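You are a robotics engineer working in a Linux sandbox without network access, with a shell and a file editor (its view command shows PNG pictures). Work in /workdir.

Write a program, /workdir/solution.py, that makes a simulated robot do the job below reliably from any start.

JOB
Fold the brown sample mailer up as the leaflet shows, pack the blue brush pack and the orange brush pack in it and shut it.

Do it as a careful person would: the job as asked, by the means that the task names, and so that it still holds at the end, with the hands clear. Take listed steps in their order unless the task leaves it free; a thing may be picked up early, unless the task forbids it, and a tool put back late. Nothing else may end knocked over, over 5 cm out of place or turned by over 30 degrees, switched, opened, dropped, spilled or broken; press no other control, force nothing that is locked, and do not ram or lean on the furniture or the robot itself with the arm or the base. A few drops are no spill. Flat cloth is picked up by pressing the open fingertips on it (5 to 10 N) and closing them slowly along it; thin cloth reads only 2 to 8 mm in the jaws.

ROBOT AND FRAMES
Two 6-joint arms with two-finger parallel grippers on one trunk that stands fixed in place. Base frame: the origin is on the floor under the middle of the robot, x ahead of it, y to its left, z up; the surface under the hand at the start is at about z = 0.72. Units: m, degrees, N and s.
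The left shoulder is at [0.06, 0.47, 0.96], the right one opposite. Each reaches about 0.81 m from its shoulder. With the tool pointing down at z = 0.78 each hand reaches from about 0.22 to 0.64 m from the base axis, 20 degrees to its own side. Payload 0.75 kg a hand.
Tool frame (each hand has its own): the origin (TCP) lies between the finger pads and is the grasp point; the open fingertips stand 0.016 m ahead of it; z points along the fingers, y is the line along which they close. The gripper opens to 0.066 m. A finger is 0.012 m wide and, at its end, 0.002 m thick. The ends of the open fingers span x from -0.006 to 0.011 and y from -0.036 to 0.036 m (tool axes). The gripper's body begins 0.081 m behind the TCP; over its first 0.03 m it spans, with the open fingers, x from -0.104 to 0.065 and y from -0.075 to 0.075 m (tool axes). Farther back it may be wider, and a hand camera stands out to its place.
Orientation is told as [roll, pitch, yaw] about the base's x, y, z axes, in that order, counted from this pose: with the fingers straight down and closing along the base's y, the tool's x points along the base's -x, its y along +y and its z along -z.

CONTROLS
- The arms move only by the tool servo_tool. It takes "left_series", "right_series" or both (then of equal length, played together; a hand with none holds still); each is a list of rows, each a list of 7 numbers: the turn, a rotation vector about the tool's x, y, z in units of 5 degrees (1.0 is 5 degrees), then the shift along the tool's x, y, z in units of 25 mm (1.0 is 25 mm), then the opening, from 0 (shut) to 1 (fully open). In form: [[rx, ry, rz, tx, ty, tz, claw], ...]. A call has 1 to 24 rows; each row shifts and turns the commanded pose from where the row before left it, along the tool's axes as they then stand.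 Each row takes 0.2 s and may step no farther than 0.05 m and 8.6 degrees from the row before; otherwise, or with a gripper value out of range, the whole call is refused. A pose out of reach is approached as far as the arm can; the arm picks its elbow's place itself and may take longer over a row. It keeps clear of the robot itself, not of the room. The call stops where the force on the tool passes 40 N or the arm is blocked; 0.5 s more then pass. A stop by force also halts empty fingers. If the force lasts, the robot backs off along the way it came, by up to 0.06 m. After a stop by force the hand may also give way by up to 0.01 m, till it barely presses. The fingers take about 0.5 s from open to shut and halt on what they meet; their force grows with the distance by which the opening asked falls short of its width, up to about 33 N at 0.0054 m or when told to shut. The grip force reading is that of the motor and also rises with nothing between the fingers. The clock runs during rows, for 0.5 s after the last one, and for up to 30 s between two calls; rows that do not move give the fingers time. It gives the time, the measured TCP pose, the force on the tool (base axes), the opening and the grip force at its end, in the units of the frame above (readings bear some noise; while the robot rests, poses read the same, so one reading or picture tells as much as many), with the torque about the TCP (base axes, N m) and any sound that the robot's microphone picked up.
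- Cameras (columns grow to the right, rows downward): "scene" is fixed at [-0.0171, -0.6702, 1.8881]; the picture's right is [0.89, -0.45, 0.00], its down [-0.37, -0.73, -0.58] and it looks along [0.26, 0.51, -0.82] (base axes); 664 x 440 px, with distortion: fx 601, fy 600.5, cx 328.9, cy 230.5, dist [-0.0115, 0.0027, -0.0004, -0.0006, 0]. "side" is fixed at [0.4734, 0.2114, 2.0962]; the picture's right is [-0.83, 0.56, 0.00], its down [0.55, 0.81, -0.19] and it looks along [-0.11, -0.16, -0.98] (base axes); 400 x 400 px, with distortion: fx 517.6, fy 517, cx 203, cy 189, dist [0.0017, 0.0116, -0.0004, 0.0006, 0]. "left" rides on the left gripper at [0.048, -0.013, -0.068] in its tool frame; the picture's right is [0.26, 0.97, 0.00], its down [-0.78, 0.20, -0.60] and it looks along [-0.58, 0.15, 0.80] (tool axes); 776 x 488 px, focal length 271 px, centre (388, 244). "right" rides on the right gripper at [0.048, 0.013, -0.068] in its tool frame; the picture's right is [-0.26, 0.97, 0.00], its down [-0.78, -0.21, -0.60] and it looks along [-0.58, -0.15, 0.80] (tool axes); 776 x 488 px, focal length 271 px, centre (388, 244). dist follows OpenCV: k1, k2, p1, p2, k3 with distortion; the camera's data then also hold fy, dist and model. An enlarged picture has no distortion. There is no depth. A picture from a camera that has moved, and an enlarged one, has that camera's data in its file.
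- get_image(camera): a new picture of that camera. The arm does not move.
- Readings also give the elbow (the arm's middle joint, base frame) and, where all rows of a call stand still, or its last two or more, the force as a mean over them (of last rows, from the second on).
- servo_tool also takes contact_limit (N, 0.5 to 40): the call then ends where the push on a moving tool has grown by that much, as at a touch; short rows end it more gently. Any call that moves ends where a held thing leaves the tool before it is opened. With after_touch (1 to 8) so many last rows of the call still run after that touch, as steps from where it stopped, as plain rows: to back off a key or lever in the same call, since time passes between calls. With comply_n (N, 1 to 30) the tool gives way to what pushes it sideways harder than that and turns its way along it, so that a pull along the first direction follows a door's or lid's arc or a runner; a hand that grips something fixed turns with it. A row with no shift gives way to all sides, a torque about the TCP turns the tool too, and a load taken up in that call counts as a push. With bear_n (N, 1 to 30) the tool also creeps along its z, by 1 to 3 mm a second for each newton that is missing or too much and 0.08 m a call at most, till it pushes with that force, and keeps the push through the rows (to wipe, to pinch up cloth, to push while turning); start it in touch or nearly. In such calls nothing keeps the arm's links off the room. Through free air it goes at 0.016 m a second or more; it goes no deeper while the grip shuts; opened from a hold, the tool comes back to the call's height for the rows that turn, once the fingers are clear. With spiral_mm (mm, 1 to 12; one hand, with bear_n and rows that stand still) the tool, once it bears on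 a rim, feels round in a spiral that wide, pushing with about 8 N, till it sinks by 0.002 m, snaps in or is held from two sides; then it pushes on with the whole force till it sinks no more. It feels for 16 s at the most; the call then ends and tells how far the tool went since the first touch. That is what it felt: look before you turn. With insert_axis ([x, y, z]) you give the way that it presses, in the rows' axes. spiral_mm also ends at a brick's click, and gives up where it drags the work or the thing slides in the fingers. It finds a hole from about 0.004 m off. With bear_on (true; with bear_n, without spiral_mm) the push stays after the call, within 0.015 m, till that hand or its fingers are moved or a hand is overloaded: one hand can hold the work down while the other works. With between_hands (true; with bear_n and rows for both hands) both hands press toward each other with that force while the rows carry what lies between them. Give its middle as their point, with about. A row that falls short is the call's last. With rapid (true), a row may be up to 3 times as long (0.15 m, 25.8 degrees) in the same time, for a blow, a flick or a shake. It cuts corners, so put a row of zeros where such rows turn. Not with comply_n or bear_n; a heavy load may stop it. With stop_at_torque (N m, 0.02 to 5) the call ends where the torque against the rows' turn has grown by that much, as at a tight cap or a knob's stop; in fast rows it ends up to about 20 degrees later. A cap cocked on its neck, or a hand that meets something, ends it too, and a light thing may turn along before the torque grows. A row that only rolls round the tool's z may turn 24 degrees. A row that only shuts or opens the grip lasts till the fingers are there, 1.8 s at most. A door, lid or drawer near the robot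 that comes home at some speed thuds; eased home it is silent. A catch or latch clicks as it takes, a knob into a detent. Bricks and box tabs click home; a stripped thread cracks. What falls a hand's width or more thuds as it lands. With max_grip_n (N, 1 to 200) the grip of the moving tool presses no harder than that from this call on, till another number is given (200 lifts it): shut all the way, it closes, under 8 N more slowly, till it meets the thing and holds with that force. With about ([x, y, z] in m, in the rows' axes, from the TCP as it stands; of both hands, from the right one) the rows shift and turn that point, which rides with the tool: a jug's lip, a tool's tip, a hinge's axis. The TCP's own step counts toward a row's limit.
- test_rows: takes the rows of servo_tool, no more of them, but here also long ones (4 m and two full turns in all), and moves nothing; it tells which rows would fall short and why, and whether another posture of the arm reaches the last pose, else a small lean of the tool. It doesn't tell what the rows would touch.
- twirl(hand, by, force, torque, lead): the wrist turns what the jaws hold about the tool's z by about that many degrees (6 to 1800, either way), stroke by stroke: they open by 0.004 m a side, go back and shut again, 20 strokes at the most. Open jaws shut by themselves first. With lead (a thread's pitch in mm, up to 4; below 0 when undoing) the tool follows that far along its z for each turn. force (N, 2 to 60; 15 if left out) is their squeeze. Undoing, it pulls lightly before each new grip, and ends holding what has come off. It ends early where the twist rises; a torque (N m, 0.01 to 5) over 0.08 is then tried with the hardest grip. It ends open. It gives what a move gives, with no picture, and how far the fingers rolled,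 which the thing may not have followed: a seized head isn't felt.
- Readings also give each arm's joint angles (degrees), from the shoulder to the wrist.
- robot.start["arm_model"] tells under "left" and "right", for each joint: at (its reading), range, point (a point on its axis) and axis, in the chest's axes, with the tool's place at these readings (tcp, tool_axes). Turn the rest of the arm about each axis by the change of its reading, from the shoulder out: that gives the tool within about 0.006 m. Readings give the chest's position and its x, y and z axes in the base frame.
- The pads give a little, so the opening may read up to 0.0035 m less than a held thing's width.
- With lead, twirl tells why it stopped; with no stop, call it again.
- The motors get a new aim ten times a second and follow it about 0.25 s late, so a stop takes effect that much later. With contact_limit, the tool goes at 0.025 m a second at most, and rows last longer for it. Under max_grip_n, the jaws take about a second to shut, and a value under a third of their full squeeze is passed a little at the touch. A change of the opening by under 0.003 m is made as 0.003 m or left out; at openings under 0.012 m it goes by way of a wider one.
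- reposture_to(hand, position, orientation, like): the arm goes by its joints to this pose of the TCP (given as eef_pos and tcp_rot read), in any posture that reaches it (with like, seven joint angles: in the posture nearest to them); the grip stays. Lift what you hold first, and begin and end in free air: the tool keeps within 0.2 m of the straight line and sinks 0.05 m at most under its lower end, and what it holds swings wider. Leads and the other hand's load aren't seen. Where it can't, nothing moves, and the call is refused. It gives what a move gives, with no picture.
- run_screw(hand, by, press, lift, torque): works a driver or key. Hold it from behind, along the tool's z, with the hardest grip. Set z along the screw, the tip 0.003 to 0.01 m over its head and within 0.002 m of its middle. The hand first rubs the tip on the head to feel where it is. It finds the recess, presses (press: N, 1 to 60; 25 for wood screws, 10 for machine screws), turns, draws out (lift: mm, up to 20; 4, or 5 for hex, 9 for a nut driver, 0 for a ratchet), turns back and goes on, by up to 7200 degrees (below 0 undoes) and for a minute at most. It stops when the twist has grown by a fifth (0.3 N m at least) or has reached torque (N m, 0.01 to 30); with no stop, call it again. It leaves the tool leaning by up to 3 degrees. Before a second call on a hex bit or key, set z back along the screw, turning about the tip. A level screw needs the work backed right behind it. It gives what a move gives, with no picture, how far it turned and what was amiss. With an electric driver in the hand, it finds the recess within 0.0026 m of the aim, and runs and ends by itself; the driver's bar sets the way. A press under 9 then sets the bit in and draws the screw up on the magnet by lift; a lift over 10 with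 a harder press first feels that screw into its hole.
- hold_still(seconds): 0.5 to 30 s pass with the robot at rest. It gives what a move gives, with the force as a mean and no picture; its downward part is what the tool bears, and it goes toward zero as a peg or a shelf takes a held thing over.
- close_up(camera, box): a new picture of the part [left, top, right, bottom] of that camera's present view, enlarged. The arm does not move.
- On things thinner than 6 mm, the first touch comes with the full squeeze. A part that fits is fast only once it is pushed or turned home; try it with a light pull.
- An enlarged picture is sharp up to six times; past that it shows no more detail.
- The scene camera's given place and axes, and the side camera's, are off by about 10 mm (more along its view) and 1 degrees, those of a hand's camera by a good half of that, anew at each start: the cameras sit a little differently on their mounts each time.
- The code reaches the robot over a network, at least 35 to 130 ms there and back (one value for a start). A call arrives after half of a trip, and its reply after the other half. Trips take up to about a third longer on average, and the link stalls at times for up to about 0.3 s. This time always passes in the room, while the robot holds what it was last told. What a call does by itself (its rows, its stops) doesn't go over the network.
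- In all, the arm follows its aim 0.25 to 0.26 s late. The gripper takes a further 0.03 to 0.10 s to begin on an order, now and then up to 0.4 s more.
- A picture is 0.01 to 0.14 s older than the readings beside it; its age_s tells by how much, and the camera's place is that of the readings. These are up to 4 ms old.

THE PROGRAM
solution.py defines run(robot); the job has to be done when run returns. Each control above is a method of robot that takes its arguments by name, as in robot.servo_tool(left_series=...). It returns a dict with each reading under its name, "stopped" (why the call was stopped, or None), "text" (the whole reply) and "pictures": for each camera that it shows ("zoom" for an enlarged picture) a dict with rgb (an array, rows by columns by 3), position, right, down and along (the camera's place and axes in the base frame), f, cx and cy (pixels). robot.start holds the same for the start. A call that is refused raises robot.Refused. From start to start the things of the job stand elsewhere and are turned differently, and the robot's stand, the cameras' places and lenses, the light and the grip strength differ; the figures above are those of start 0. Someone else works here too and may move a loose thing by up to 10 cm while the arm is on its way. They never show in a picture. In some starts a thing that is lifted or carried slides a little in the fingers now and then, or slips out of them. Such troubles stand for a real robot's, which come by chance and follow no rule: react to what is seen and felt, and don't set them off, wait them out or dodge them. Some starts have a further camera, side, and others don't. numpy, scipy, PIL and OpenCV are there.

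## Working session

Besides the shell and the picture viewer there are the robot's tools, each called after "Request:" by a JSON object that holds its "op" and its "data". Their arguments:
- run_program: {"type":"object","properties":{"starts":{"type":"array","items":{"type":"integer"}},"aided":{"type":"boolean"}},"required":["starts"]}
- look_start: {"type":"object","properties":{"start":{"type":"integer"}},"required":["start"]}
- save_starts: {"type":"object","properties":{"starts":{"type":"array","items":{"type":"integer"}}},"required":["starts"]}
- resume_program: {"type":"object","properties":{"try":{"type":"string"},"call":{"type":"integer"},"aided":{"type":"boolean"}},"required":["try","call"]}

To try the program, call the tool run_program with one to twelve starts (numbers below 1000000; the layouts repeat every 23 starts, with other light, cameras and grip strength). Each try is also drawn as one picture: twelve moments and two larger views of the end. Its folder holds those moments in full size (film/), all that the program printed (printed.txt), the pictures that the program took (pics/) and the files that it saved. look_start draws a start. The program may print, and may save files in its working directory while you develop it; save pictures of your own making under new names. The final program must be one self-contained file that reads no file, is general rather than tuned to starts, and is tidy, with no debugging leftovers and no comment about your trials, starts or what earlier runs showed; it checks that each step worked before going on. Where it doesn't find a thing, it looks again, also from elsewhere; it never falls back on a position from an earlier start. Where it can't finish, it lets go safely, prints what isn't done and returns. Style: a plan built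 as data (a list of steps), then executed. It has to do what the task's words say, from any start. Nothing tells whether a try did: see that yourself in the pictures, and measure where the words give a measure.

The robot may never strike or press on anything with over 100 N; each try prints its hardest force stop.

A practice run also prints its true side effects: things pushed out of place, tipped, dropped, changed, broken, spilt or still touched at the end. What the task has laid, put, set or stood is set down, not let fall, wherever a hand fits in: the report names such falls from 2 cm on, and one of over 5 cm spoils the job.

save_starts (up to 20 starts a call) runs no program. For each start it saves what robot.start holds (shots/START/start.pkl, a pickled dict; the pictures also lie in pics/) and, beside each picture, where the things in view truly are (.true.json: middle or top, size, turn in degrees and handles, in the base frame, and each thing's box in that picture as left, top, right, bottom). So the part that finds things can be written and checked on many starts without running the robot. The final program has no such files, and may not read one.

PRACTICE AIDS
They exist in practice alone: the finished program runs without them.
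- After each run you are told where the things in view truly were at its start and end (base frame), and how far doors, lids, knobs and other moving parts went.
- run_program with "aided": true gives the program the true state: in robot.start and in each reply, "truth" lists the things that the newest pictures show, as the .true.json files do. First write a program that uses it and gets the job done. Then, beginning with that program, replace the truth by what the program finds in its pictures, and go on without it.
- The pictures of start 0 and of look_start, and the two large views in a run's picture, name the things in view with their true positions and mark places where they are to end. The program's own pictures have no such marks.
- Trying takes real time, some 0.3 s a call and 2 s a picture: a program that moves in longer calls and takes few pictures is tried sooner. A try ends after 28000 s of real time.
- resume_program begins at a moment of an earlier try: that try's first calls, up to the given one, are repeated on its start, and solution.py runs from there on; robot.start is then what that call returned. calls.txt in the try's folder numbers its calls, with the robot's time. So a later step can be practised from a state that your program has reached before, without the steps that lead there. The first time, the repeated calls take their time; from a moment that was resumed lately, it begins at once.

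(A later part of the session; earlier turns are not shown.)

```bash
cd /workdir/dev; sed -n 1,235p steps.py
```

```text
HOME={'left':np.array([5,-15,105.]),'right':np.array([30,-5,95.])}
def home(b,*hands):
    """take hands up and aside"""
    for h in hands:
        if abs(b.arm[h].qg[:3]-HOME[h]).max()>3: travel(b,h,np.r_[HOME[h],b.arm[h].qg[3:]])
def hover(b,h,goal,rise,back=0):
    """travel to a pose above a waypoint and behind it (mm)"""
    p,R,width,q=goal; travel(b,h,b.arm[h].joints(p-R[:,2]*back/1000+UPWARD*rise/1000,R,q),width)
def approach(b,h,goal,rise,back=0):
    """come down to a waypoint, once a mailer that no hand holds is seen to be in its place"""
    hover(b,h,goal,rise,back); p,R,width,_=goal
    if not b.holder: glance(b,h)
    b.move(h,[(p-R[:,2]*back/1000,R,width)]*(back>0)+[goal],step=0.02,free=True)
def leave(b,h,rise,back=0):
    """draw a hand back along its fingers, then up (mm)"""
    b.bear(h,0); b.move(h,[b.here(h,back=back)]*(back>0)+[b.here(h,(0,0,rise),back)],step=0.02)
def shut_jaws(way):
    """the same waypoints with the jaws told to shut"""
    return [(p,R,0,*q) for p,R,_,*q in way]
def outline(angles,below=0.035):
    """the cut edges near the table (m, mailer frame)"""
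    Rs,ts=panel_frames(angles); P=np.einsum('nij,nj->ni',Rs[S_PANEL],S_POINT)+ts[S_PANEL]
    return P[(S_HINGE<0)&(P[:,2]<below),:2]
def pose_of(b): return np.array([*b.c[:2],rv(b.M)[2]])
def set_pose(b,pose): b.M,b.c=turned(pose)
def tray_gap(b,P):
    """how far points keep from the tray"""
    q=(P-b.tray[:2])@ex([0,0,b.tray[2]])[:2,:2]
    return np.linalg.norm(np.maximum(abs(q)-[0.085,0.095],0),axis=1).min()
def find_place(b,P,best,scale,front,suits=lambda pose:True,apart=0.016):
    """a route for an outline to the clear place that is nearest to the best one for the arms"""
    start=pose_of(b); floor=np.array(PANELS['floor'][3])/1000; gap=min(apart-0.001,tray_gap(b,placed(P,start))-0.002)
    grid=np.stack(np.meshgrid(np.arange(0.29,0.47,0.005),np.arange(-0.04,0.36,0.01),np.arange(-40,21,2)),-1).reshape(-1,3)
    for goal in grid[np.argsort((((grid-best)/scale)**2).sum(1))]*[1,1,RAD]:
        Q=placed(P,goal)
        if min(Q[:,0].min(),goal[0]-front*np.cos(goal[2]))>0.178 and Q[:,0].max()<b.span[1]+0.003 and placed(floor,goal)[:,0].min()>b.span[0]-0.015 and tray_gap(b,Q)>apart and tray_gap(b,placed(P*0.5,goal))>0 and suits(goal): break
    else: raise Short('no place for the mailer')
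    for y in np.arange(goal[1],0.4,0.01):
        via=np.array([goal[0],y,goal[2]])
        if all(tray_gap(b,placed(P,start+(via-start)*u))>gap for u in np.linspace(0,1,15)): break
    return [p+(q-p)*u for p,q in ((start,via),(via,goal)) for u in np.arange(1,7)/6 if np.abs(q-p).max()>1e-3]
def carry(b,h,route,force=2):
    """slide the held mailer along a route"""
    home(b,OTHER[h]); p,R=b.arm[h].goal; p,R=(p-b.c)@b.M,b.M.T@R; b.target=route[-1] if route else pose_of(b); b.bear(h,force)
    if route: b.move(h,[(c+M@p,M@R,0) for M,c in map(turned,route)],step=0.015,ang=3)
    set_pose(b,b.target); b.note('carried to %s'%(pose_of(b)*[1,1,57.3]).round(3),h)
def arrived(b):
    """whether the mailer was seen where it was carried to"""
    return b.target is not None and (abs(pose_of(b)-b.target)<np.array([0.02,0.025,8*RAD])*(1+0.3*b.attempt)).all()
def note_room(b):
    """take the strip of table that the flat blank spans as the room to work in; the leaflet stands behind it"""
    x=placed(outline({}),pose_of(b))[:,0]; b.span=x.min(),x.max()+0.008; b.leaflet=x.max()+0.015,b.c[1]
def find_blank(b):
    """look over the table with either hand till the flat mailer is seen"""
    seen=[]; middle=b.c
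    for h,aside in (('left',0),('right',-0.1),('left',0.15),('right',-0.3)):
        seen.append(gaze(b,h,patch(middle+[0,aside,0],(0.18,0.26)),(0.4,0.46,0.52),seen)); view=seen[-1]
        pose,match,share=locate(view,view.brown,OUTLINES,TABLE,middle+[0,aside,0],0.22,np.arange(-60,61,3)*RAD,0.006); b.note('   blank %s %.2f %.2f'%((pose*[1,1,57.3]).round(3),match,share))
        if match>0.7 and share>0.4: set_pose(b,pose); return note_room(b)
        home(b,h)
    raise Short('the flat mailer is not to be seen')
def survey(b):
    """find the flat mailer and the tray, and calibrate both arms on the mailer"""
    b.ang=dict.fromkeys(HINGES,0); b.seen=None; b.tray=np.array([0.47,-0.2,0]); b.leaflet=0.52,0.2; set_pose(b,(0.38,0.2,0))
    for h,a in b.arm.items(): a.cal=np.zeros(12); a.shots=[]; a.cast=None; b.swing(h,np.r_[HOME[h],0,90,45]); b.jaws(h,66)
    find_blank(b)
    for h in HANDS: gather(b,h,7); note_room(b); home(b,h)
    locate_tray(b); home(b,'right'); gather(b,'left',1); note_room(b); b.compare()
    if shots_apart(b)>6+2*b.attempt: raise Short('the pictures of the mailer disagree')
    b.seen=state_of(b)
def astride(b,hinge,out,r,roll,width,z=0,most=8):
    """a station with one fingertip at a hinge and the hand rolled away from the panel"""
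    hinge,out=np.array([*hinge,0.]),np.array([*out,0.])
    return leaned(b,hinge+out*r+UPWARD*(2.7+2*sin(max(roll,0))+z),UPWARD*cos(roll)-out*sin(roll),-out*cos(roll)-UPWARD*sin(roll),width,dict.fromkeys(('front','fearL','fearR'),0),most=most,scale=8)
def unbite(b,h):
    """slip the jaws off a panel that they have squeezed up"""
    a=b.arm[h]; a.goal=a.pose; a.qg=a.q.copy(); a.claw=max(0,a.width-2); b.bear(h,0)
    b.move(h,[b.here(h,(0,0,2)),b.here(h,(0,0,5)),b.here(h,(0,0,9),0,min(66,a.claw+9)),b.here(h,(0,0,14),8,66),b.here(h,(0,0,18),22,66)]); b.note('let go',h)
def lever(b,h,hinge,out,length,top=48,most=8):
    """stand one fingertip behind a flat panel's hinge, squeeze its free edge with the other and roll the hand"""
    r=-2.5; wide=length+4-r; lean=-np.degrees(2.5/wide); at=lambda *v:astride(b,hinge,out,r,*v,most=most)
    way=steer(b,h,[at(lean,wide,5),at(lean,wide,-0.5)]+[at(a,length-r-1) for a in np.linspace(0,top,5)[1:]],rigid=True)
    approach(b,h,way[0],60); b.settle(h); b.move(h,way[1:2],step=0.002)
    b.press(h,(0,0,-20),1); b.note('pressed',h); b.jaws(h,0,18); b.note('bite',h)
    b.move(h,shut_jaws(way[2:]),step=0.004,ang=2,resume=False); b.note('rolled',h); b.wait(2); unbite(b,h)
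def creasing(b,hinge):
    """the stations at which one finger, the other standing on the floor, folds the pinched front wall far over"""
    return [astride(b,hinge,(-1,0),*v) for v in ((-2,0,3),(-2,0,50),(-4,0,56,6),(-19,0,66,6),(-19,0,66),(-19,0,40),(-19,10,26),(-19,26,21),(-19,44,11))]
def crimp(b,h,hinge,route):
    """close the jaws astride the lifted front wall till it stands pinched between them; while it is low, lever it higher first"""
    a=b.arm[h]; out=(-1,0); wide=min(66,62.4*cos(b.ang['front'])+10); at=lambda *v:astride(b,hinge,out,-2,*v)
    later=carried(b,at(0,0),route[2::3])+[s for station in creasing(b,hinge)[2::3] for s in carried(b,station,route[-1:])]
    way=steer(b,h,[at(0,wide,z) for z in (35,5)]+[at(roll,wide) for roll in range(0,45,11)]+later,rigid=True)
    approach(b,h,way[0],40); b.move(h,way[1:2],free=True); b.settle(h); b.move(h,way[2:3],step=0.002); b.press(h,(0,0,-8),1); b.note('pressed',h)
    def opened(w,width): p,R=w[:2]; return p-R[:,1]*np.sign(R[:,1]@b.M@[*out,0])*(wide-width)/2000,R,width
    if b.ang['front']<34:
        span=wide-11; b.move(h,[opened(way[2],span-3)],step=0.004,resume=False,max_grip_n=14); b.note('bite',h); span=a.width
        b.move(h,[(*opened(w,span)[:2],span-4) for w in way[3:7]],step=0.004,ang=2,resume=False); b.note('rolled',h); b.wait(2)
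        b.move(h,[opened(w,wide) for w in way[6:1:-1]],step=0.006,resume=False); b.note('back',h)
    for w in way[2:7]:
        was=np.inf
        while a.width<was-2.5:
            was=a.width; b.move(h,[opened(w,max(0,was-7))],step=0.004,ang=3,resume=False,max_grip_n=20); b.note('crimp',h)
            if a.width<6: b.jaws(h,0,30); b.move(h,[opened(way[2],0)]); return True
    b.wait(2); unbite(b,h); return False
def nudge(b,h,far):
    """push the flat blank away from the robot by its thumb notch"""
    at=lambda X,z:leaned(b,np.array([X,0,z]),np.array([sin(24),0,cos(24)]),np.array([0,1.,0]),0,{},most=8)
    way=steer(b,h,[at(-115,8),at(-115,1),at(-109+far,1)],rigid=True)
    approach(b,h,way[0],60); b.settle(h,0.002); b.move(h,way[1:2],step=0.003); b.press(h,(0,0,-3),1); b.note('down',h)
    b.move(h,[b.here(h,(6+far,0,0))],step=0.004); b.note('nudged',h); b.move(h,[b.here(h,(-3,0,4))]); leave(b,h,60); b.c=b.c+b.M[:,0]*far/1000; look(b,h)
def front_wall(b,h):
    """lever the front wall off the table, pinch it upright, slide the blank clear by it and crease it"""
    hinge=-51.5,-42 if pose_of(b)[2]>0 else 42; notch=(-51.5,0),(-1,0)
    for _ in range(3):
        lack=max(0.185-(p[:,None]+BODY@R.transpose(0,2,1))[...,0].min(1).max() for p,R,*_ in (astride(b,*notch,-2.5,-2.5,60),astride(b,hinge,(-1,0),-2,0,66)))
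        if lack>0: nudge(b,h,min(1000*lack+4,18))
    b.span=b.span[0],max(b.span[1],placed(outline({}),pose_of(b))[:,0].max()); route=lambda:find_place(b,outline({'front':85}),(0.34,0.18,-2),(0.02,0.03,4),0.145,lambda pose:reaches(b,h,creasing(b,hinge)[2::3],pose))
    for _ in range(6):
        if b.ang['front']<14: lever(b,h,*notch,53.5,most=16)
        elif crimp(b,h,hinge,route()): break
        leave(b,h,50); b.ang['front']=max(b.ang['front'],24); look(b,h,'front')
    else: raise Short('the front wall does not come up')
    b.note('pinched',h,az=90,el=10); carry(b,h,route(),1); b.bear(h,6); b.c=b.c+b.M[:,0]*(b.finger(h,(1,0,0))[0]+50.2)/1000
    way=steer(b,h,creasing(b,hinge),holding=True)
    b.move(h,way[:2]); b.bear(h,0); b.move(h,way[2:5],step=0.006); b.press(h,(0,0,-10),1)
    b.move(h,way[5:],step=0.006,ang=3,max_grip_n=28); b.note('over',h,az=90,el=10); b.wait(4)
    b.move(h,way[:4:-1]); b.note('off',h); leave(b,h,110); b.ang['front']=80; look(b,h,'front',views=2)
def pin(b,h):
    """pin the blank to the table by its right flap"""
    approach(b,h,(*b.tip((20,-203,9),(0.2,-0.55,0.8),(0,1,0)),np.array([50,40,90,0,60,0])),90); b.settle(h,0.002)
    b.move(h,[b.here(h,(0,0,-4))],step=0.003); b.press(h,(0,0,-12))
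def lift_ear(b,h):
    """lever a back ear off the table, as a handle for the back wall"""
    lever(b,h,(80,90),(0,1),48,44); leave(b,h,100); b.ang['bearL']=24; look(b,h,'bearL')
def flipped(h,w):
    """a waypoint with the joint angles of the flipped wrist"""
    q=ik(h,*w[:2],True)
    if q is None: raise Short('out of reach for the %s arm'%h)
    return *w,q
def raise_back(b,h):
    """take the lifted ear and swing the back wall up by it"""
    out=(1,0,0); fork=lambda a,d,z,up,w=66:b.on('bearL',{'bearL':a},(97,90+d,z),(sin(15),cos(15)*cos(up),cos(15)*sin(up)),out,w,(0,0,-1))
    approach(b,h,flipped(h,fork(15,68,-9,28)),90); b.settle(h); b.note('before',h)
    b.move(h,[fork(18,36,-6,26),fork(32,34,-3,14),fork(46,30,-1.5,0),fork(46,16,-1.5,0),fork(46,16,-1.5,0,14)],step=0.006)
    b.jaws(h,0,28); b.note('ear gripped',h); b.bear(h,2)
    roll=lambda th:b.on('bearL',{'back':th,'bearL':np.interp(th,[0,45,85],[46,33,0])},(97,106,0),(sin(15),cos(15),0),out)
    if b.arm[h].width>1.2: b.move(h,[roll(th) for th in np.linspace(0,104,15)[1:]]); b.note('roll',h); b.wait(2); b.move(h,[roll(th) for th in (90,80,70,60)]); b.ang.update(back=52,bearL=12)
    b.bear(h,0); b.jaws(h,40); b.note('rest',h); leave(b,h,60,40); look(b,h,'back','bearL')
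def press_back(b,h):
    """take the back wall by its edge and press it far over, so that it springs back to upright"""
    out=(1,0,0); under=(0,0,-1); deep=lambda th,y=81,w=0:b.on('back',{'back':th},(109,y,0),(sin(25),cos(25),0),out,w); start=b.ang['back']
    approach(b,h,flipped(h,deep(start,150,44)),40); b.move(h,[deep(start,81,44)]); b.jaws(h,0,28); b.note('wall gripped',h)
    if not 1<b.arm[h].width<7: raise Short('the back wall is not in the jaws')
    b.bear(h,2); b.move(h,[deep(th) for th in np.linspace(start,120,9)[1:]]); b.note('roll',h,az=90,el=30)
    def push(th,r,u):
        lag=u*(th-112); n=np.array([-sin(lag),0,-cos(lag)]); along=np.array([cos(lag),0,-sin(lag)])
        return b.on('back',{'back':th},(51.5+r,81,-1.35),along*sin(25+5*u)+np.array([0,cos(25),0])+n*0.15*u,along,3+u*47,under)
    b.move(h,[push(122,56,0.5),push(124,54,1)],step=0.003); b.note('open',h,az=90,el=5)
    b.move(h,[push(130,52,1),push(136,50.5,1),push(141,50,1)],step=0.004); b.note('push',h)
    b.press(h,b.M@[-4,0,-20]); b.note('pressed',h,az=90,el=5); b.wait(5); b.bear(h,0)
    back=lambda th:b.on('back',{'back':th},(98,81,-1.35),(sin(25),cos(25),-0.1),out,50,under)
    b.arm[h].claw=55; b.move(h,[(*w[:2],55) for w in (push(126,48,1),back(112),back(100),back(88),back(75))]); b.note('off',h)
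    leave(b,h,90,80); b.ang.update(back=82,bearL=0,bearR=-4); look(b,h,'back','lid','front',views=2)
def front_grip(b,h,angle,width):
    """a station for holding the front wall near its end"""
    s=SIDE[h]; leans=[(t,m) for t in range(4,37,8) for m in (s,-s)]; a=max(angle,84)
    ways=[b.tip(point('front',{'front':angle},(-95.5-0.45*max(t-20,0),s*(56-0.25*max(t-20,0)),0)),(-cos(t)*cos(a),s*sin(t),cos(t)*sin(a)),(0,m,0),width) for t,m in leans]
    return np.array([w[0] for w in ways]),np.array([w[1] for w in ways]),width,{'front':0},(),np.array([((t-20)/10)**2+4*(m!=s) for t,m in leans])
def tipped(b,p,R):
    """what poses become when the mailer is tipped up about its back edge"""
    edge=b.c+b.M@[0.0515,0,0]; turn=ex(b.M[:,1]*18*RAD)
    return edge+(p-edge)@turn.T,turn@R
def reaches(b,h,stations,pose):
    """whether one of the stations' poses serves at all of them with the mailer at this place"""
    return np.min([room(b,h,*carried(b,station,[pose])[0][:2])[1] for station in stations],axis=0).max()>4
def both_reach(b,tipping=()):
    """a test of whether either hand can hold the front wall with the mailer at a place, and some can tip it up"""
    def stations(h):
        (p,R,*_),grip=front_grip(b,h,74,30),front_grip(b,h,88,0)
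        return [(p,R),(p-R[:,:,2]*0.033,R),grip]+[tipped(b,*grip[:2])]*(h in tipping)
    grips={h:stations(h) for h in HANDS}
    return lambda pose:all(reaches(b,h,grip,pose) for h,grip in grips.items())
def tips_next(b,h):
    """whether a hand that takes the front wall will have to tip the mailer, for the other to raise a flat side wall"""
    return b.ang[chain(OTHER[h])[0]]<32 and min(b.ang['bearL'],b.ang['fearL'])>75
def take_front(b,h):
    """hold the mailer by its front wall, clear of where it and the lid's flaps will go"""
    grip=front_grip(b,h,88,0)
    later=[(*grip[:3],{'front':0,'lid':6,'tuck':112 if b.ang['tuck']<50 else 70},(),0)]*(len(b.latched)==2)+[(*tipped(b,*grip[:2]),0,dict.fromkeys(HINGES,0),(),0)]*int(tips_next(b,h))
    way=steer(b,h,[front_grip(b,h,b.ang['front'],30),grip]+later,rigid=True)
    approach(b,h,way[0],60,30); b.jaws(h,0); b.note('front gripped',h)
    if not 1<b.arm[h].width<7: raise Short('the front wall is not in the jaws')
    b.bear(h,2); b.move(h,way[1:2]); b.ang['front']=88
def take_back(b,h):
    """hold the mailer by the side edge of its back wall"""
    def at(a,Y,width):
        A={'back':a}; station=beside(b,h,'back',A,point('back',A,(105,SIDE[h]*Y,0)),width,None,range(17,42,8),25)
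        return (*station[:3],{'back':0,'sway':(a,)},(),station[5])
    way=steer(b,h,[at(b.ang['back'],150,44),at(b.ang['back'],81,44),at(80,81,0)]+carried(b,at(80,81,0),near_place(b)[2::3]),rigid=True)
    approach(b,h,way[0],40); b.move(h,way[1:2]); b.jaws(h,0); b.note('back gripped',h)
    if not 1<b.arm[h].width<7: raise Short('the back wall is not in the jaws')
    b.bear(h,2); b.move(h,way[2:3]); b.ang['back']=80
def take_side(b,h):
    """hold the mailer by a finished side wall, leaning away from the lid"""
    s=SIDE[h]; body=np.array([-sin(30),0,cos(30)]); at=lambda width,back=0:leaned(b,np.array([-14,s*(90+width/2),46])+body*back,body,np.array([0,s,0]),width,dict.fromkeys(chain(h)+[k+'ear'+h[0].upper() for k in 'fb'],0),most=16,step=4)
    way=steer(b,h,[at(30,45),at(30),at(10)],rigid=True)
    approach(b,h,way[0],30,20); b.move(h,way[1:2]); b.jaws(h,0,20); b.note('side gripped',h,az=200)
    if not 5<b.arm[h].width<17: raise Short('the side wall is not in the jaws')
def bear_down(b,h):
    """press the held mailer on the table"""
    b.bear(h,10); b.move(h,[b.here(h)])
Hold=namedtuple('Hold','hand take back')
HOLDS={'pin':Hold('right',pin,0),'back':Hold('left',take_back,80),'left':Hold('left',take_front,40),'right':Hold('right',take_front,40),'side':Hold('right',take_side,65)}
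def let_go(b):
    """end the hold on the mailer"""
    h,_,back=HOLDS[b.holder]; b.bear(h,0)
    if back: b.move(h,[b.here(h,width=30)])
    leave(b,h,85,back)
    if b.holder in HANDS and not b.latched: b.ang['front']=84
    home(b,h); b.holder=None
def hold_by(b,holder):
    """change over to this way of holding the mailer: pinned flat, by a wall, or not at all"""
    if b.holder and (b.holder!=holder or holder!='pin' and b.arm[HOLDS[holder].hand].width<0.8): let_go(b)
    if b.holder==holder: return
    h,take,_=HOLDS[holder]; home(b,OTHER[h])
    if holder in ('pin','back'): take(b,h); b.holder=holder; return
    look(b,h,'front'); take(b,h); b.holder=holder; bear_down(b,h); look(b,OTHER[h],'back')
def near_place(b): return find_place(b,outline(b.ang),(0.345,0.12,0),(0.03,0.03,8),0.14,both_reach(b,['left']))
def bring_near(b,h):
    """carry the mailer to where both hands reach its ears"""
    carry(b,h,near_place(b)); bear_down(b,h); look(b,OTHER[h],'back','bearR')
def turn_ear(b,h,wall):
    """push an ear in with the fingertips, far past square, and let it come back; where its wall is loose, push it low down"""
    s=SIDE[h]; e=1 if wall=='back' else -1; panel=wall[0]+'ear'+h[0].upper(); start=b.ang[panel]; loose=wall=='back' and b.holder!='back'
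```

```bash
cd /workdir/dev; sed -n 236,470p steps.py
```

```text
    def at(a,gap=0,rise=0):
        A={panel:a,wall:np.interp(a,[0,50,95,150],[b.ang[wall],86,86,73]),'sway':(-10,0,9)} if loose else {panel:a}
        behind=ATTITUDES[:,:,2]@panel_frames({**b.ang,**A})[0][NAMES.index(panel)][:,2]
        P=point(panel,{**b.ang,**A},(e*(np.interp(a,[40,110],[68,74]) if loose else 78),s*np.interp(a,[25,70],[130 if loose else 124,128]),-4.5-gap))
        return poke(b,P+UPWARD*rise,A,[panel],(np.maximum(0.35-behind,0)/0.12)**2*loose)
    way=steer(b,h,[poke(b,np.array([e*84,s*158,48]),{},[panel]),at(start,12,4)]+[at(a) for a in np.linspace(start,157+4*min(b.attempt,2),9)]+[at(a) for a in (130,105,86)]+[at(86,14,4),poke(b,np.array([e*15,s*140,55]),{panel:86},[panel])])
    approach(b,h,way[0],60); b.note('start',h)
    b.move(h,way[1:11],step=0.012,ang=6); b.note('ear in',h,az=90*s,el=50,half=0.17); b.wait(4)
    b.move(h,way[11:],step=0.02,ang=7); leave(b,h,55); b.note('ear done',h); b.ang[panel]=91; look(b,h,panel,wall)
def chain(h): return [k+h[0].upper() for k in ('outer','top','inner')]
def on_flap(h,r,*angles,X=6): return point(chain(h)[2],dict(zip(chain(h),angles)),(X,SIDE[h]*r,-1.35))
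def flap_finger(b,h,which,P,up,width):
    """a station for the upper (1) or lower (-1) finger of a hand that comes from the side"""
    s=SIDE[h]; return leaned(b,np.array(P,float),np.array([0,s*cos(up),sin(up)]),which*np.array([0,-s*sin(up),cos(up)]),width,dict.fromkeys(chain(h),0),most=32)
def raise_wall(b,h):
    """tip the mailer with the holding hand, get a finger under the side flap and lift the outer wall"""
    s=SIDE[h]; g=OTHER[h]; finger=lambda *v:flap_finger(b,h,-1,*v); level=b.arm[g].goal
    enter=[finger((-24,s*y,z),45,66) for y,z in ((241,13),(208,11))]
    rise=[finger(on_flap(h,r,*A),up,66) for r,A,up in ((172,(12,1,1),42),(168,(30,2,1),38),(170,(50,3,2),32),(174,(72,4,3),28),(180,(90,9,6),26))]
    way=steer(b,h,enter+rise+[finger((6,s*y,z),up,66) for y,z,up in ((150,68,26),(215,60,30),(240,75,34))])
    b.bear(g,0); b.move(g,[(*tipped(b,*level),0)]); approach(b,h,way[0],50,10); b.note('before',h)
    b.move(h,way[1:2],step=0.008); b.note('in',h); b.bear(g,10); b.move(g,[(*level,0)])
    b.move(h,way[2:7],step=0.008); b.note('up',h); b.wait(2); b.move(h,way[7:],step=0.016); leave(b,h,70); b.note('raised',h); b.ang[chain(h)[0]]=47; look(b,h,chain(h)[0])
def draw_near(b,h):
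    """carry the mailer, its flap raised, to where the other hand reaches its side wall well"""
    grips=both_reach(b,['right']); last=[wall_jaws(b,OTHER[h],21,-6,8,most=20)]; P=np.vstack([outline(b.ang,0.008),block(np.linspace(-0.05,0.05,11),(-0.096,),(0,))[:,:2]])
    carry(b,h,find_place(b,P,(0.34,0.05,4),(0.02,0.04,8),0.14,lambda pose:reaches(b,OTHER[h],last,pose) and grips(pose),0.008)); bear_down(b,h); look(b,OTHER[h],'back')
def make_room(b,h):
    """carry the mailer to where the tray is clear of its lid"""
    carry(b,h,find_place(b,outline(b.ang,0.008),(0.345,0.155,3),(0.02,0.03,6),0.14,both_reach(b),0.008)); bear_down(b,h); look(b,OTHER[h],'back','lid')
def square(b,h):
    """push the back wall upright by the lid and let it come back slowly, so that its ears lie low"""
    s=SIDE[h]; start=b.ang['back']+b.ang['lid']
    def at(a,gap=0,out=0): A={'back':min(a-b.ang['lid'],91),'lid':max(a-91,b.ang['lid'])}; return poke(b,point('lid',A,(208,s*(68+out),-3-gap)),A,['lid','tuck','wing'+h[0].upper()])
    way=steer(b,h,[at(start,22,25),at(start,14),at(90),at(99),at(90),at(80),at(80,10,25)],rigid=True)
    approach(b,h,way[0],40,20); b.move(h,way[1:4],step=0.012); b.note('pushed',h,az=90,el=10); b.wait(1)
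    b.move(h,way[4:6],step=0.005); b.move(h,way[6:]); leave(b,h,40,20); b.ang['back']=84; look(b,h,'back')
def wall_jaws(b,h,low,lean,width,outer=90,most=36):
    """a station with the outer fingertip on the outer wall and the jaws across the rolled wall"""
    s=SIDE[h]; n=h[0].upper(); P=point('outer'+n,{'outer'+n:outer},(4,s*(92+low),-1.35+min(0,lean)*0.2)); lean+=90-outer
    return leaned(b,P,np.array([0,s*sin(lean),cos(lean)]),np.array([0,s*cos(lean),-sin(lean)]),width,dict.fromkeys(chain(h)+['fear'+n,'bear'+n],0),most=most,step=4,pivot=20)
def wring(b,h):
    """pinch the double wall and lean the hand inward, which shears the inner wall down till its tab clicks"""
    s=SIDE[h]; g=OTHER[h]; b.jaws(h,12); a=b.arm[h]; p,R=a.goal; level=b.arm[g].goal; y=R[:,1]*np.sign(R[:,1]@b.M[:,1]*s); pivot=p+(y*4-R[:,2]*14)/1000; foot=b.c+b.M[:,1]*s*0.095
    def about(at,t,p,R): turn=ex(b.M[:,0]*s*t*RAD); return at+turn@(p-at),turn@R
    for t in (12,18,20):
        leant=about(pivot,t,p-y*(30*sin(max(t-6,0)))/2000,R); options=[about(foot,-tip,*leant) for tip in range(t+1)]
        tip=int(np.argmax(room_near(b,h,*map(np.array,zip(*options)),a.qg)[1][:t+1]>3)); b.jaws(h,0,18)
        if tip: b.bear(g,0)
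        b.move(h,[(*options[tip],0)],step=0.004,ang=3,other=tip and [(*about(foot,-tip,*level),0)]); b.fine('wrung %d'%tip,h); b.jaws(h,a.width+6); b.fine('eased',h)
        if tip: b.bear(g,10); b.move(h,[(p,R,a.claw)],other=[(*level,0)])
        if 'click' in b.heard: break
        b.move(h,[(p,R,16)])
    b.move(h,[(p,R,32)])
def roll_wall(b,h):
    """roll the wall top and the inner wall over the ears, between the jaws"""
    s=SIDE[h]; X=4; finger=lambda *v:flap_finger(b,h,*v); on=lambda *v:on_flap(h,*v,X=X); jaws=lambda *v:wall_jaws(b,h,*v)
    if b.ang['back']<84.5 or b.attempt or not b.latched: square(b,h)
    def pinch(bend,d,low,outer=90,slack=0):
        top=min(90,0.8*bend); y,z=(on(163+d,90,top,bend-top)-[0,s*94.6,low])[1:]; return jaws(low,np.degrees(np.arctan2(z,-s*y)),np.hypot(y,z)+slack,outer)
    outer,top,inner=[b.ang[k] for k in chain(h)]; fresh=top+inner<60
    if fresh:
        enter=[finger(-1,(X,s*250,35),36,32),finger(1,(X,s*205,58),36,32)]+[finger(1,on(192,*A),up,w) for A,up,w in (((48,3,2),32,36),((70,6,4),27,42),((88,12,8),22,46))]
        enter+=[pinch(*w) for w in ((45,30,52),(68,31,50),(90,32,44))]
    else: enter=[pinch(105,34,41,a,slack) for a,slack in ((outer-12,26),(outer,16),(72,8))]
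    way=steer(b,h,enter+[pinch(*w) for w in ((105,34,41),(120,37,37),(135,41,31),(148,46,26))]+[jaws(21,-6,w) for w in (28,20,14,8)]); b.heard=''
    approach(b,h,way[0],*((70,10) if fresh else (30,40))); b.note('before',h)
    for part in (way[1:-8],way[-8:-3],way[-3:]): b.move(h,part,step=0.008,max_grip_n=200); b.fine('roll',h)
    wring(b,h); leave(b,h,50,50); b.note('side done',h,az=200)
    b.ang.update(zip(chain(h),(90,82,98) if 'click' in b.heard else (52,38,70))); look(b,h,*chain(h))
def latched(b,h):
    """whether a side wall was seen to stand rolled in"""
    outer,top,inner=[b.ang[k] for k in chain(h)]
    if outer>80 and top+inner>155: b.latched.add(h); b.ang.update(zip(chain(h),(90,82,98)))
    return h in b.latched
Load=namedtuple('Load','corners way_back')
def boxed(b,name):
    """the corners of a pack as last seen (mm, mailer frame)"""
    return (pack_corners(b.packs[name])-b.c)@b.M*1000
def packed(b,name):
    """whether a pack was seen to lie inside, clear of where the wings and the tuck flap go"""
    if name not in b.packs: return False
    P=boxed(b,name)
    return (abs(P)<[58,90,58]).all() and abs(P[:,1].mean())<9+b.attempt and P[:,0].min()>-44-b.attempt
def pack_way(b,h,pack,place,lean,tilts):
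    """the waypoints that take a pack to a place (mm, mailer frame), far end first and with the hand leaning away from the lid"""
    M=upright(pack.axes); wide=2*pack.half[0]
    ways=[(M@ex([0,0,end*np.pi]),attitude(np.array([0,-sin(t),cos(t)]),np.array([0,m,0.])),ex([0,side*RAD,0]),ex([-tilt*RAD,0,0])@ex([0,-lean*RAD,0]),np.array([0,y,pack.half[2]-11]),((t-30)/18)**2+(side/4)**2+((tilt-tilts[0])/3)**2+(y/50)**2)
          for end in (0,1) for t in range(6,55,8) for m in (1,-1) for side in (0,7,-7,14,-14) for tilt in tilts for y in (-42,-20)]
    E,R,S,T,grip,dislike=map(np.array,zip(*ways)); turn=lambda R,P:np.einsum('nij,nj->ni',R,P); low=abs(T[:,2])@pack.half
    pick=lambda rise,width:(pack.centre+turn(E,grip+UPWARD*(rise+abs(S[:,2,:1])*wide/4)-S@R@[4,0,16])/1000,E@S@R,width,{},(),dislike*(rise==0))
    put=lambda P:(b.c+(turn(T,grip-R@[4,0,16])+P+UPWARD*low[:,None])@b.M.T/1000,b.M@T@R,wide+6,{},(),0)
    aside=put((-20,-250,80)); lifted=pick(50 if (pack.centre-b.c)@b.M[:,1]<-0.15 else 95,wide)
    return steer(b,h,[pick(0,wide+20),lifted,(aside[0],*lifted[1:]),aside]+[put(np.add(place,over)) for over in ((-20,0,85),(-4,0,55),0)],keep=1200,rigid=True,turn=180)
def stopover(b):
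    """a free place on the table between the hands (mm, mailer frame)"""
    places=block(range(-80,121,10),range(-420,-199,10),(1,)); room=block((-35,0,35),np.linspace(-75,75,7),(0,))
    for place in places[np.argsort(np.linalg.norm(places-[-20,-250,0],axis=1))]:
        if tray_gap(b,placed((place+room)[:,:2]/1000,pose_of(b)))>0.012: return place
    raise Short('no free place on the table')
def two_tips(b,P,width):
    """a station for both fingertips, side by side along the packs, round a point inside the mailer"""
    return leaned(b,P+np.array([0,width/2,0]),np.array([-sin(12),0,cos(12)]),np.array([0,1.,0]),width,{},most=20,step=4)
def drag_pack(b,h,name):
    """draw a pack away from the walls with two fingertips on its top"""
    P=boxed(b,name); top=P[np.argsort(P[:,2])[4:]].mean(0); shift=np.array([max(0,-35-P[:,0].min()),-top[1],0]); del b.packs[name]; top[0]=np.clip(top[0],-18,22)
    way=steer(b,h,[two_tips(b,Q,30) for Q in ((top[0]-10,top[1],78),top+UPWARD*4,top+shift)],rigid=True)
    approach(b,h,way[0],40); b.move(h,way[1:2]); b.press(h,(0,0,-4)); b.move(h,[b.here(h,shift*(1+5/max(np.linalg.norm(shift),5)))],step=0.003); b.note('dragged',h,az=180,el=70); leave(b,h,40,60)
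def carry_pack(b,h,name,X,lean):
    """pick a pack up and set it down in the mailer or, where no grip serves at both ends, on the table nearer to it"""
    a=b.arm[h]; pack=b.packs.pop(name); wide=2*pack.half[0]
    try: way=pack_way(b,h,pack,(X,2,4),lean,(4,8,12,16))
    except Short: way=pack_way(b,h,pack,stopover(b),0,(0,))
    hover(b,h,way[0],60); b.want(name); worth,near=fit_pack(b,[snap(b,h)],name,pack); b.found(name,near,worth); turn=upright(near.axes)@upright(pack.axes).T
    if worth<0.3 or np.linalg.norm((near.centre-pack.centre)[:2])>0.012 or turn[0,0]<cos(10): raise Short('the %s has been moved'%name)
    way[:2]=[(np.r_[near.centre[:2],pack.centre[2]]+turn@(p-pack.centre),turn@R,*rest) for p,R,*rest in way[:2]]
    b.move(h,way[:1],step=0.015,free=True); b.jaws(h,0,18); b.note('pack gripped',h); p,R=a.pose; corners=(pack_corners(near)-p)@R
    for i,w in enumerate(way[1:],1):
        if not wide-6<a.width<wide+6: raise Short('the %s is not in the jaws'%name)
        b.load=Load(corners,shut_jaws(way[i-1::-1]))
        if i==len(way)-2: glance(b,h)
        b.move(h,shut_jaws([w]),step=0.008 if i==len(way)-1 else 0.02,ang=7,resume=False)
    b.note('pack down',h,az=-90,el=10); b.load=None; b.send({h:[(a.qc,width) for width in wide+np.array([-3,1,5,8])]})
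    b.move(h,[b.here(h,(0,0,25)),b.here(h,(-10,0,90))]); b.note('pack in',h,az=180,el=70)
def pack_in(b,h,name,X,lean):
    """bring a pack to its place in the mailer, wherever it lies"""
    look(b,h,'back','lid'); pack=locate_pack(b,h,name,b.packs[name].centre if name in b.packs else b.tray)
    if packed(b,name): return
    if over_floor(b,pack): home(b,h); h=OTHER[h]; drag_pack(b,h,name)
    else: carry_pack(b,h,name,X,lean)
    look(b,h); locate_pack(b,h,name,b.c)
def at_back(b,name):
    """whether a pack was seen to leave room for another in front of it"""
    return name in b.packs and boxed(b,name)[:,0].min()>8-3*b.attempt
def push_back(b,h,name):
    """push a pack against the back wall with two fingertips"""
    if name not in b.packs or b.attempt: locate_pack(b,h,name,b.c)
    if at_back(b,name): return
    P=boxed(b,name); face=max(P[:,0].min(),-14); del b.packs[name]; at=lambda X,z:two_tips(b,(X,P[:,1].mean(),z),44)
    way=steer(b,h,[at(face-12,72),at(face-11,40),at(face-10,13)]+[at(X,13) for X in np.linspace(face-6,7,3)]+[at(0,20),at(-8,75)],turn=20)
    approach(b,h,way[0],40); b.move(h,way[1:6],step=0.006); b.note('pushed',h,az=90,el=20); b.move(h,way[6:]); leave(b,h,30); look(b,h); locate_pack(b,h,name,b.c)
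def beside(b,h,panel,A,P,width,finger,leans,best,pushed=()):
    """a station for a hand that comes from the side with its jaws across a panel of the lid"""
    s=SIDE[h]; options=[(t,m) for t in leans for m in (1,-1)]; turn=panel_frames(A)[0][NAMES.index(panel)]
    ways=[b.tip(P,turn@(sin(t),s*cos(t),0),turn@(m*cos(t),-m*s*sin(t),0),width,None if finger is None else turn@(0,0,finger)) for t,m in options]
    return np.array([w[0] for w in ways]),np.array([w[1] for w in ways]),width,A,pushed,np.array([((t-best)/20)**2 for t,m in options])
def fold_tuck(b,h):
    """take the tuck flap by its edge and bend it over"""
    s=SIDE[h]; back,lid,start=[b.ang[k] for k in ('back','lid','tuck')]
    def at(a,width=0,Y=60):
        A={'back':back,'tuck':a,'lid':lid+np.interp(a-start,[0,30],[0,4])}; station=beside(b,h,'tuck',A,point('tuck',A,(242,s*Y,0)),width,None,range(-16,49,8),8)
        return (*station[:3],{**A,'tuck':a+180},(),station[5])
    way=steer(b,h,[at(start,36,100),at(start,36)]+[at(a) for a in np.linspace(start,112,7)[1:]]+[at(66),at(66,30),at(66,30,100)],rigid=True)
    approach(b,h,way[0],30,20); b.move(h,way[1:2]); b.jaws(h,0,30); b.note('flap gripped',h,az=200)
    b.move(h,way[2:8],step=0.008,ang=6); b.note('flap folded',h,az=200); b.wait(3); b.move(h,way[8:],ang=6); leave(b,h,30,20); b.note('flap done',h); b.ang['tuck']=63; look(b,h,'tuck','lid')
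def fold_wing(b,h):
    """push a wing in with one finger and squeeze it against the lid with the other behind"""
    s=SIDE[h]; name='wing'+h[0].upper(); back,lid,start=[b.ang[k] for k in ('back','lid',name)]
    def at(a,width=66,gap=0,out=0,give=0):
        A={'back':back,name:a,'lid':lid+give}; return beside(b,h,'lid',A,point(name,A,(172,s*(124+out),-2.5-gap)),width,1,range(-8,41,8),16,[name])
    push=[at(a,give=np.interp(a-start,[0,20,70,110],[0,6,6,0])*(start<60)) for a in np.linspace(start,128,7)]
    way=steer(b,h,[at(start,gap=16,out=30),at(start,gap=14)]+push+[at(160,15.5-1.5*b.attempt),at(120),at(90),at(90,gap=25)],rigid=True)
    approach(b,h,way[0],30,20); b.move(h,way[1:9]); b.note('wing in',h,az=90*s,el=60); b.move(h,way[9:10],step=0.005,max_grip_n=200); b.note('wing over',h,az=90*s,el=60); b.wait(5)
    b.move(h,way[10:],step=0.015); leave(b,h,30,40); b.note('wing done',h); b.ang[name]=93; look(b,h,name,'lid')
def shut_lid(b,h):
    """take the lid and its flap between the fingers, bring them down with the flap inside the front wall, and press them home"""
    s=SIDE[h]; look(b,h,'lid','tuck'); lid,flap=b.ang['lid']+b.ang['back']-90,b.ang['tuck']
    def vee(lid,flap,gap=0,width=None,roll=0):
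        A={'back':b.ang['back'],'lid':lid+90-b.ang['back'],'tuck':flap}; rear,front=point('lid',A,(182.1,s*45,-1.35)),point('tuck',A,(246.1,s*45,-1.35))
        across=ex([0,roll*RAD,0])@unit(rear-front); up=np.cross(across,[0,1.,0])
        return leaned(b,rear+up*gap,unit(up+[0,s,0]),across,width or np.linalg.norm(rear-front),A,['lid','tuck'],scale=30)
    fold=[vee(a,np.interp(a,[lid,max(44,lid+1)],[flap,114])) for a in np.linspace(lid,66,8)]
    way=steer(b,h,[vee(lid,flap,25,66),vee(lid,flap,3,66)]+fold+[vee(68,100,0,50,10),vee(76,96,0,66,25),vee(84,92,0,66,36),vee(90,90,0,66,45)])
    approach(b,h,way[0],30,20); b.move(h,way[1:3]); b.note('vee',h,az=90*s,el=5)
    for i,k in ((3,6),(6,8),(8,10),(10,12),(12,14)): b.move(h,way[i:k],step=0.007,max_grip_n=200); b.note('shut%d'%k,h,az=-90*s,el=5)
    b.press(h,(0,0,-6),2); b.note('pressed',h); b.wait(5); leave(b,h,60); b.note('shut',h,az=200); b.ang.update(lid=90,tuck=90); look(b,h,'lid','tuck',views=2); b.note('later',h)
def back_off(b):
    """set a held pack back, open both hands and lift them clear"""
    for a in b.arm.values(): a.goal=a.pose; a.qg=a.q.copy(); a.cmd=a.rp,a.rR; a.qc=a.q.copy(); a.bear=np.zeros(3)
    acts=[lambda:b.move('right',b.load.way_back,step=0.015,ang=7,resume=False)] if b.load and b.arm['right'].width>10 else []
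    for h in sorted(HANDS,key=lambda h:bool(b.holder) and h==HOLDS[b.holder].hand):
        low=b.arm[h].goal[0][2]<TABLE+0.25; acts+=[lambda h=h:b.jaws(h,min(66,b.arm[h].width+24))]
        acts+=[lambda h=h:b.move(h,[b.here(h,back=40)]),lambda h=h:b.move(h,[b.here(h,(0,0,60))])]*int(low)+[lambda h=h:home(b,h)]
    for act in acts:
        try: act()
        except (Short,b.r.Refused) as why: print('  while backing off:',why)
    b.holder=b.load=None
Step=namedtuple('Step','what act args holder hinges done')
def past(**angles):
    """a check that hinges were seen beyond these angles"""
    return lambda b:all(b.ang[k]>a for k,a in angles.items())
def ear_step(h,wall,holder):
    ear=wall[0]+'ear'+h[0].upper(); return Step('turn the %s %s ear in'%(h,wall),turn_ear,(h,wall),holder,[ear],past(**{ear:84}))
def raise_step(h): return Step('raise the %s outer wall'%h,raise_wall,(h,),OTHER[h],chain(h),past(**{chain(h)[0]:32}))
def roll_step(h): return Step('roll the %s wall in'%h,roll_wall,(h,),OTHER[h],chain(h),lambda b:latched(b,h))
def pack_step(name,X,lean): return Step('pack the '+name,pack_in,('right',name,X,lean),None,(),lambda b:packed(b,name))
PLAN=[Step('find the mailer and the tray',survey,(),None,(),lambda b:b.seen is not None),
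 Step('fold the front wall up',front_wall,('left',),None,['front'],past(front=70)),
 Step('lift a back ear',lift_ear,('left',),'pin',['bearL'],past(bearL=14)),
 Step('raise the back wall',raise_back,('left',),'pin',['back','bearL'],past(back=35)),
 Step('crease the back wall',press_back,('left',),'pin',['back'],lambda b:b.ang['back']>82-3*b.attempt),
 Step('bring the mailer near',bring_near,('left',),'back',(),arrived),
 ear_step('right','back','back'),ear_step('left','back','right'),ear_step('left','front','right'),ear_step('right','front','left'),raise_step('right'),
 Step('draw the mailer near',draw_near,('left',),'left',(),arrived),raise_step('left'),roll_step('left'),roll_step('right'),
 Step('make room for packing',make_room,('left',),'left',(),arrived),
 pack_step(PACKS[0],6,24),Step('push the %s to the back'%PACKS[0],push_back,('left',PACKS[0]),None,(),lambda b:at_back(b,PACKS[0])),pack_step(PACKS[1],-11,12),
 Step('fold the tuck flap',fold_tuck,('right',),'left',['tuck'],past(tuck=50)),
 Step('fold the right wing',fold_wing,('right',),'left',['wingR'],past(wingR=86)),
 Step('fold the left wing',fold_wing,('left',),'side',['wingL'],past(wingL=86)),
 Step('shut the lid',shut_lid,('left',),None,['lid','tuck'],past(lid=82,tuck=75))]
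def attempt(b,step):
    """do one step till its check is met; after a mishap, back off and look again first"""
    b.target=None
    for b.attempt in range(5):
        try:
            if b.astray:
                back_off(b)
                if b.seen is not None: look(b,HANDS[1-b.attempt%2],*step.hinges,views=2)
                b.astray=False
                if step.done(b): return True
            hold_by(b,step.holder)
            if step.args and not step.holder: home(b,OTHER[step.args[0]])
            step.act(b,*step.args)
            if step.done(b): return True
            print('  not yet')
        except Exception as why:
            b.failed(why); print('  stopped:',why); b.astray=True
    return False
```

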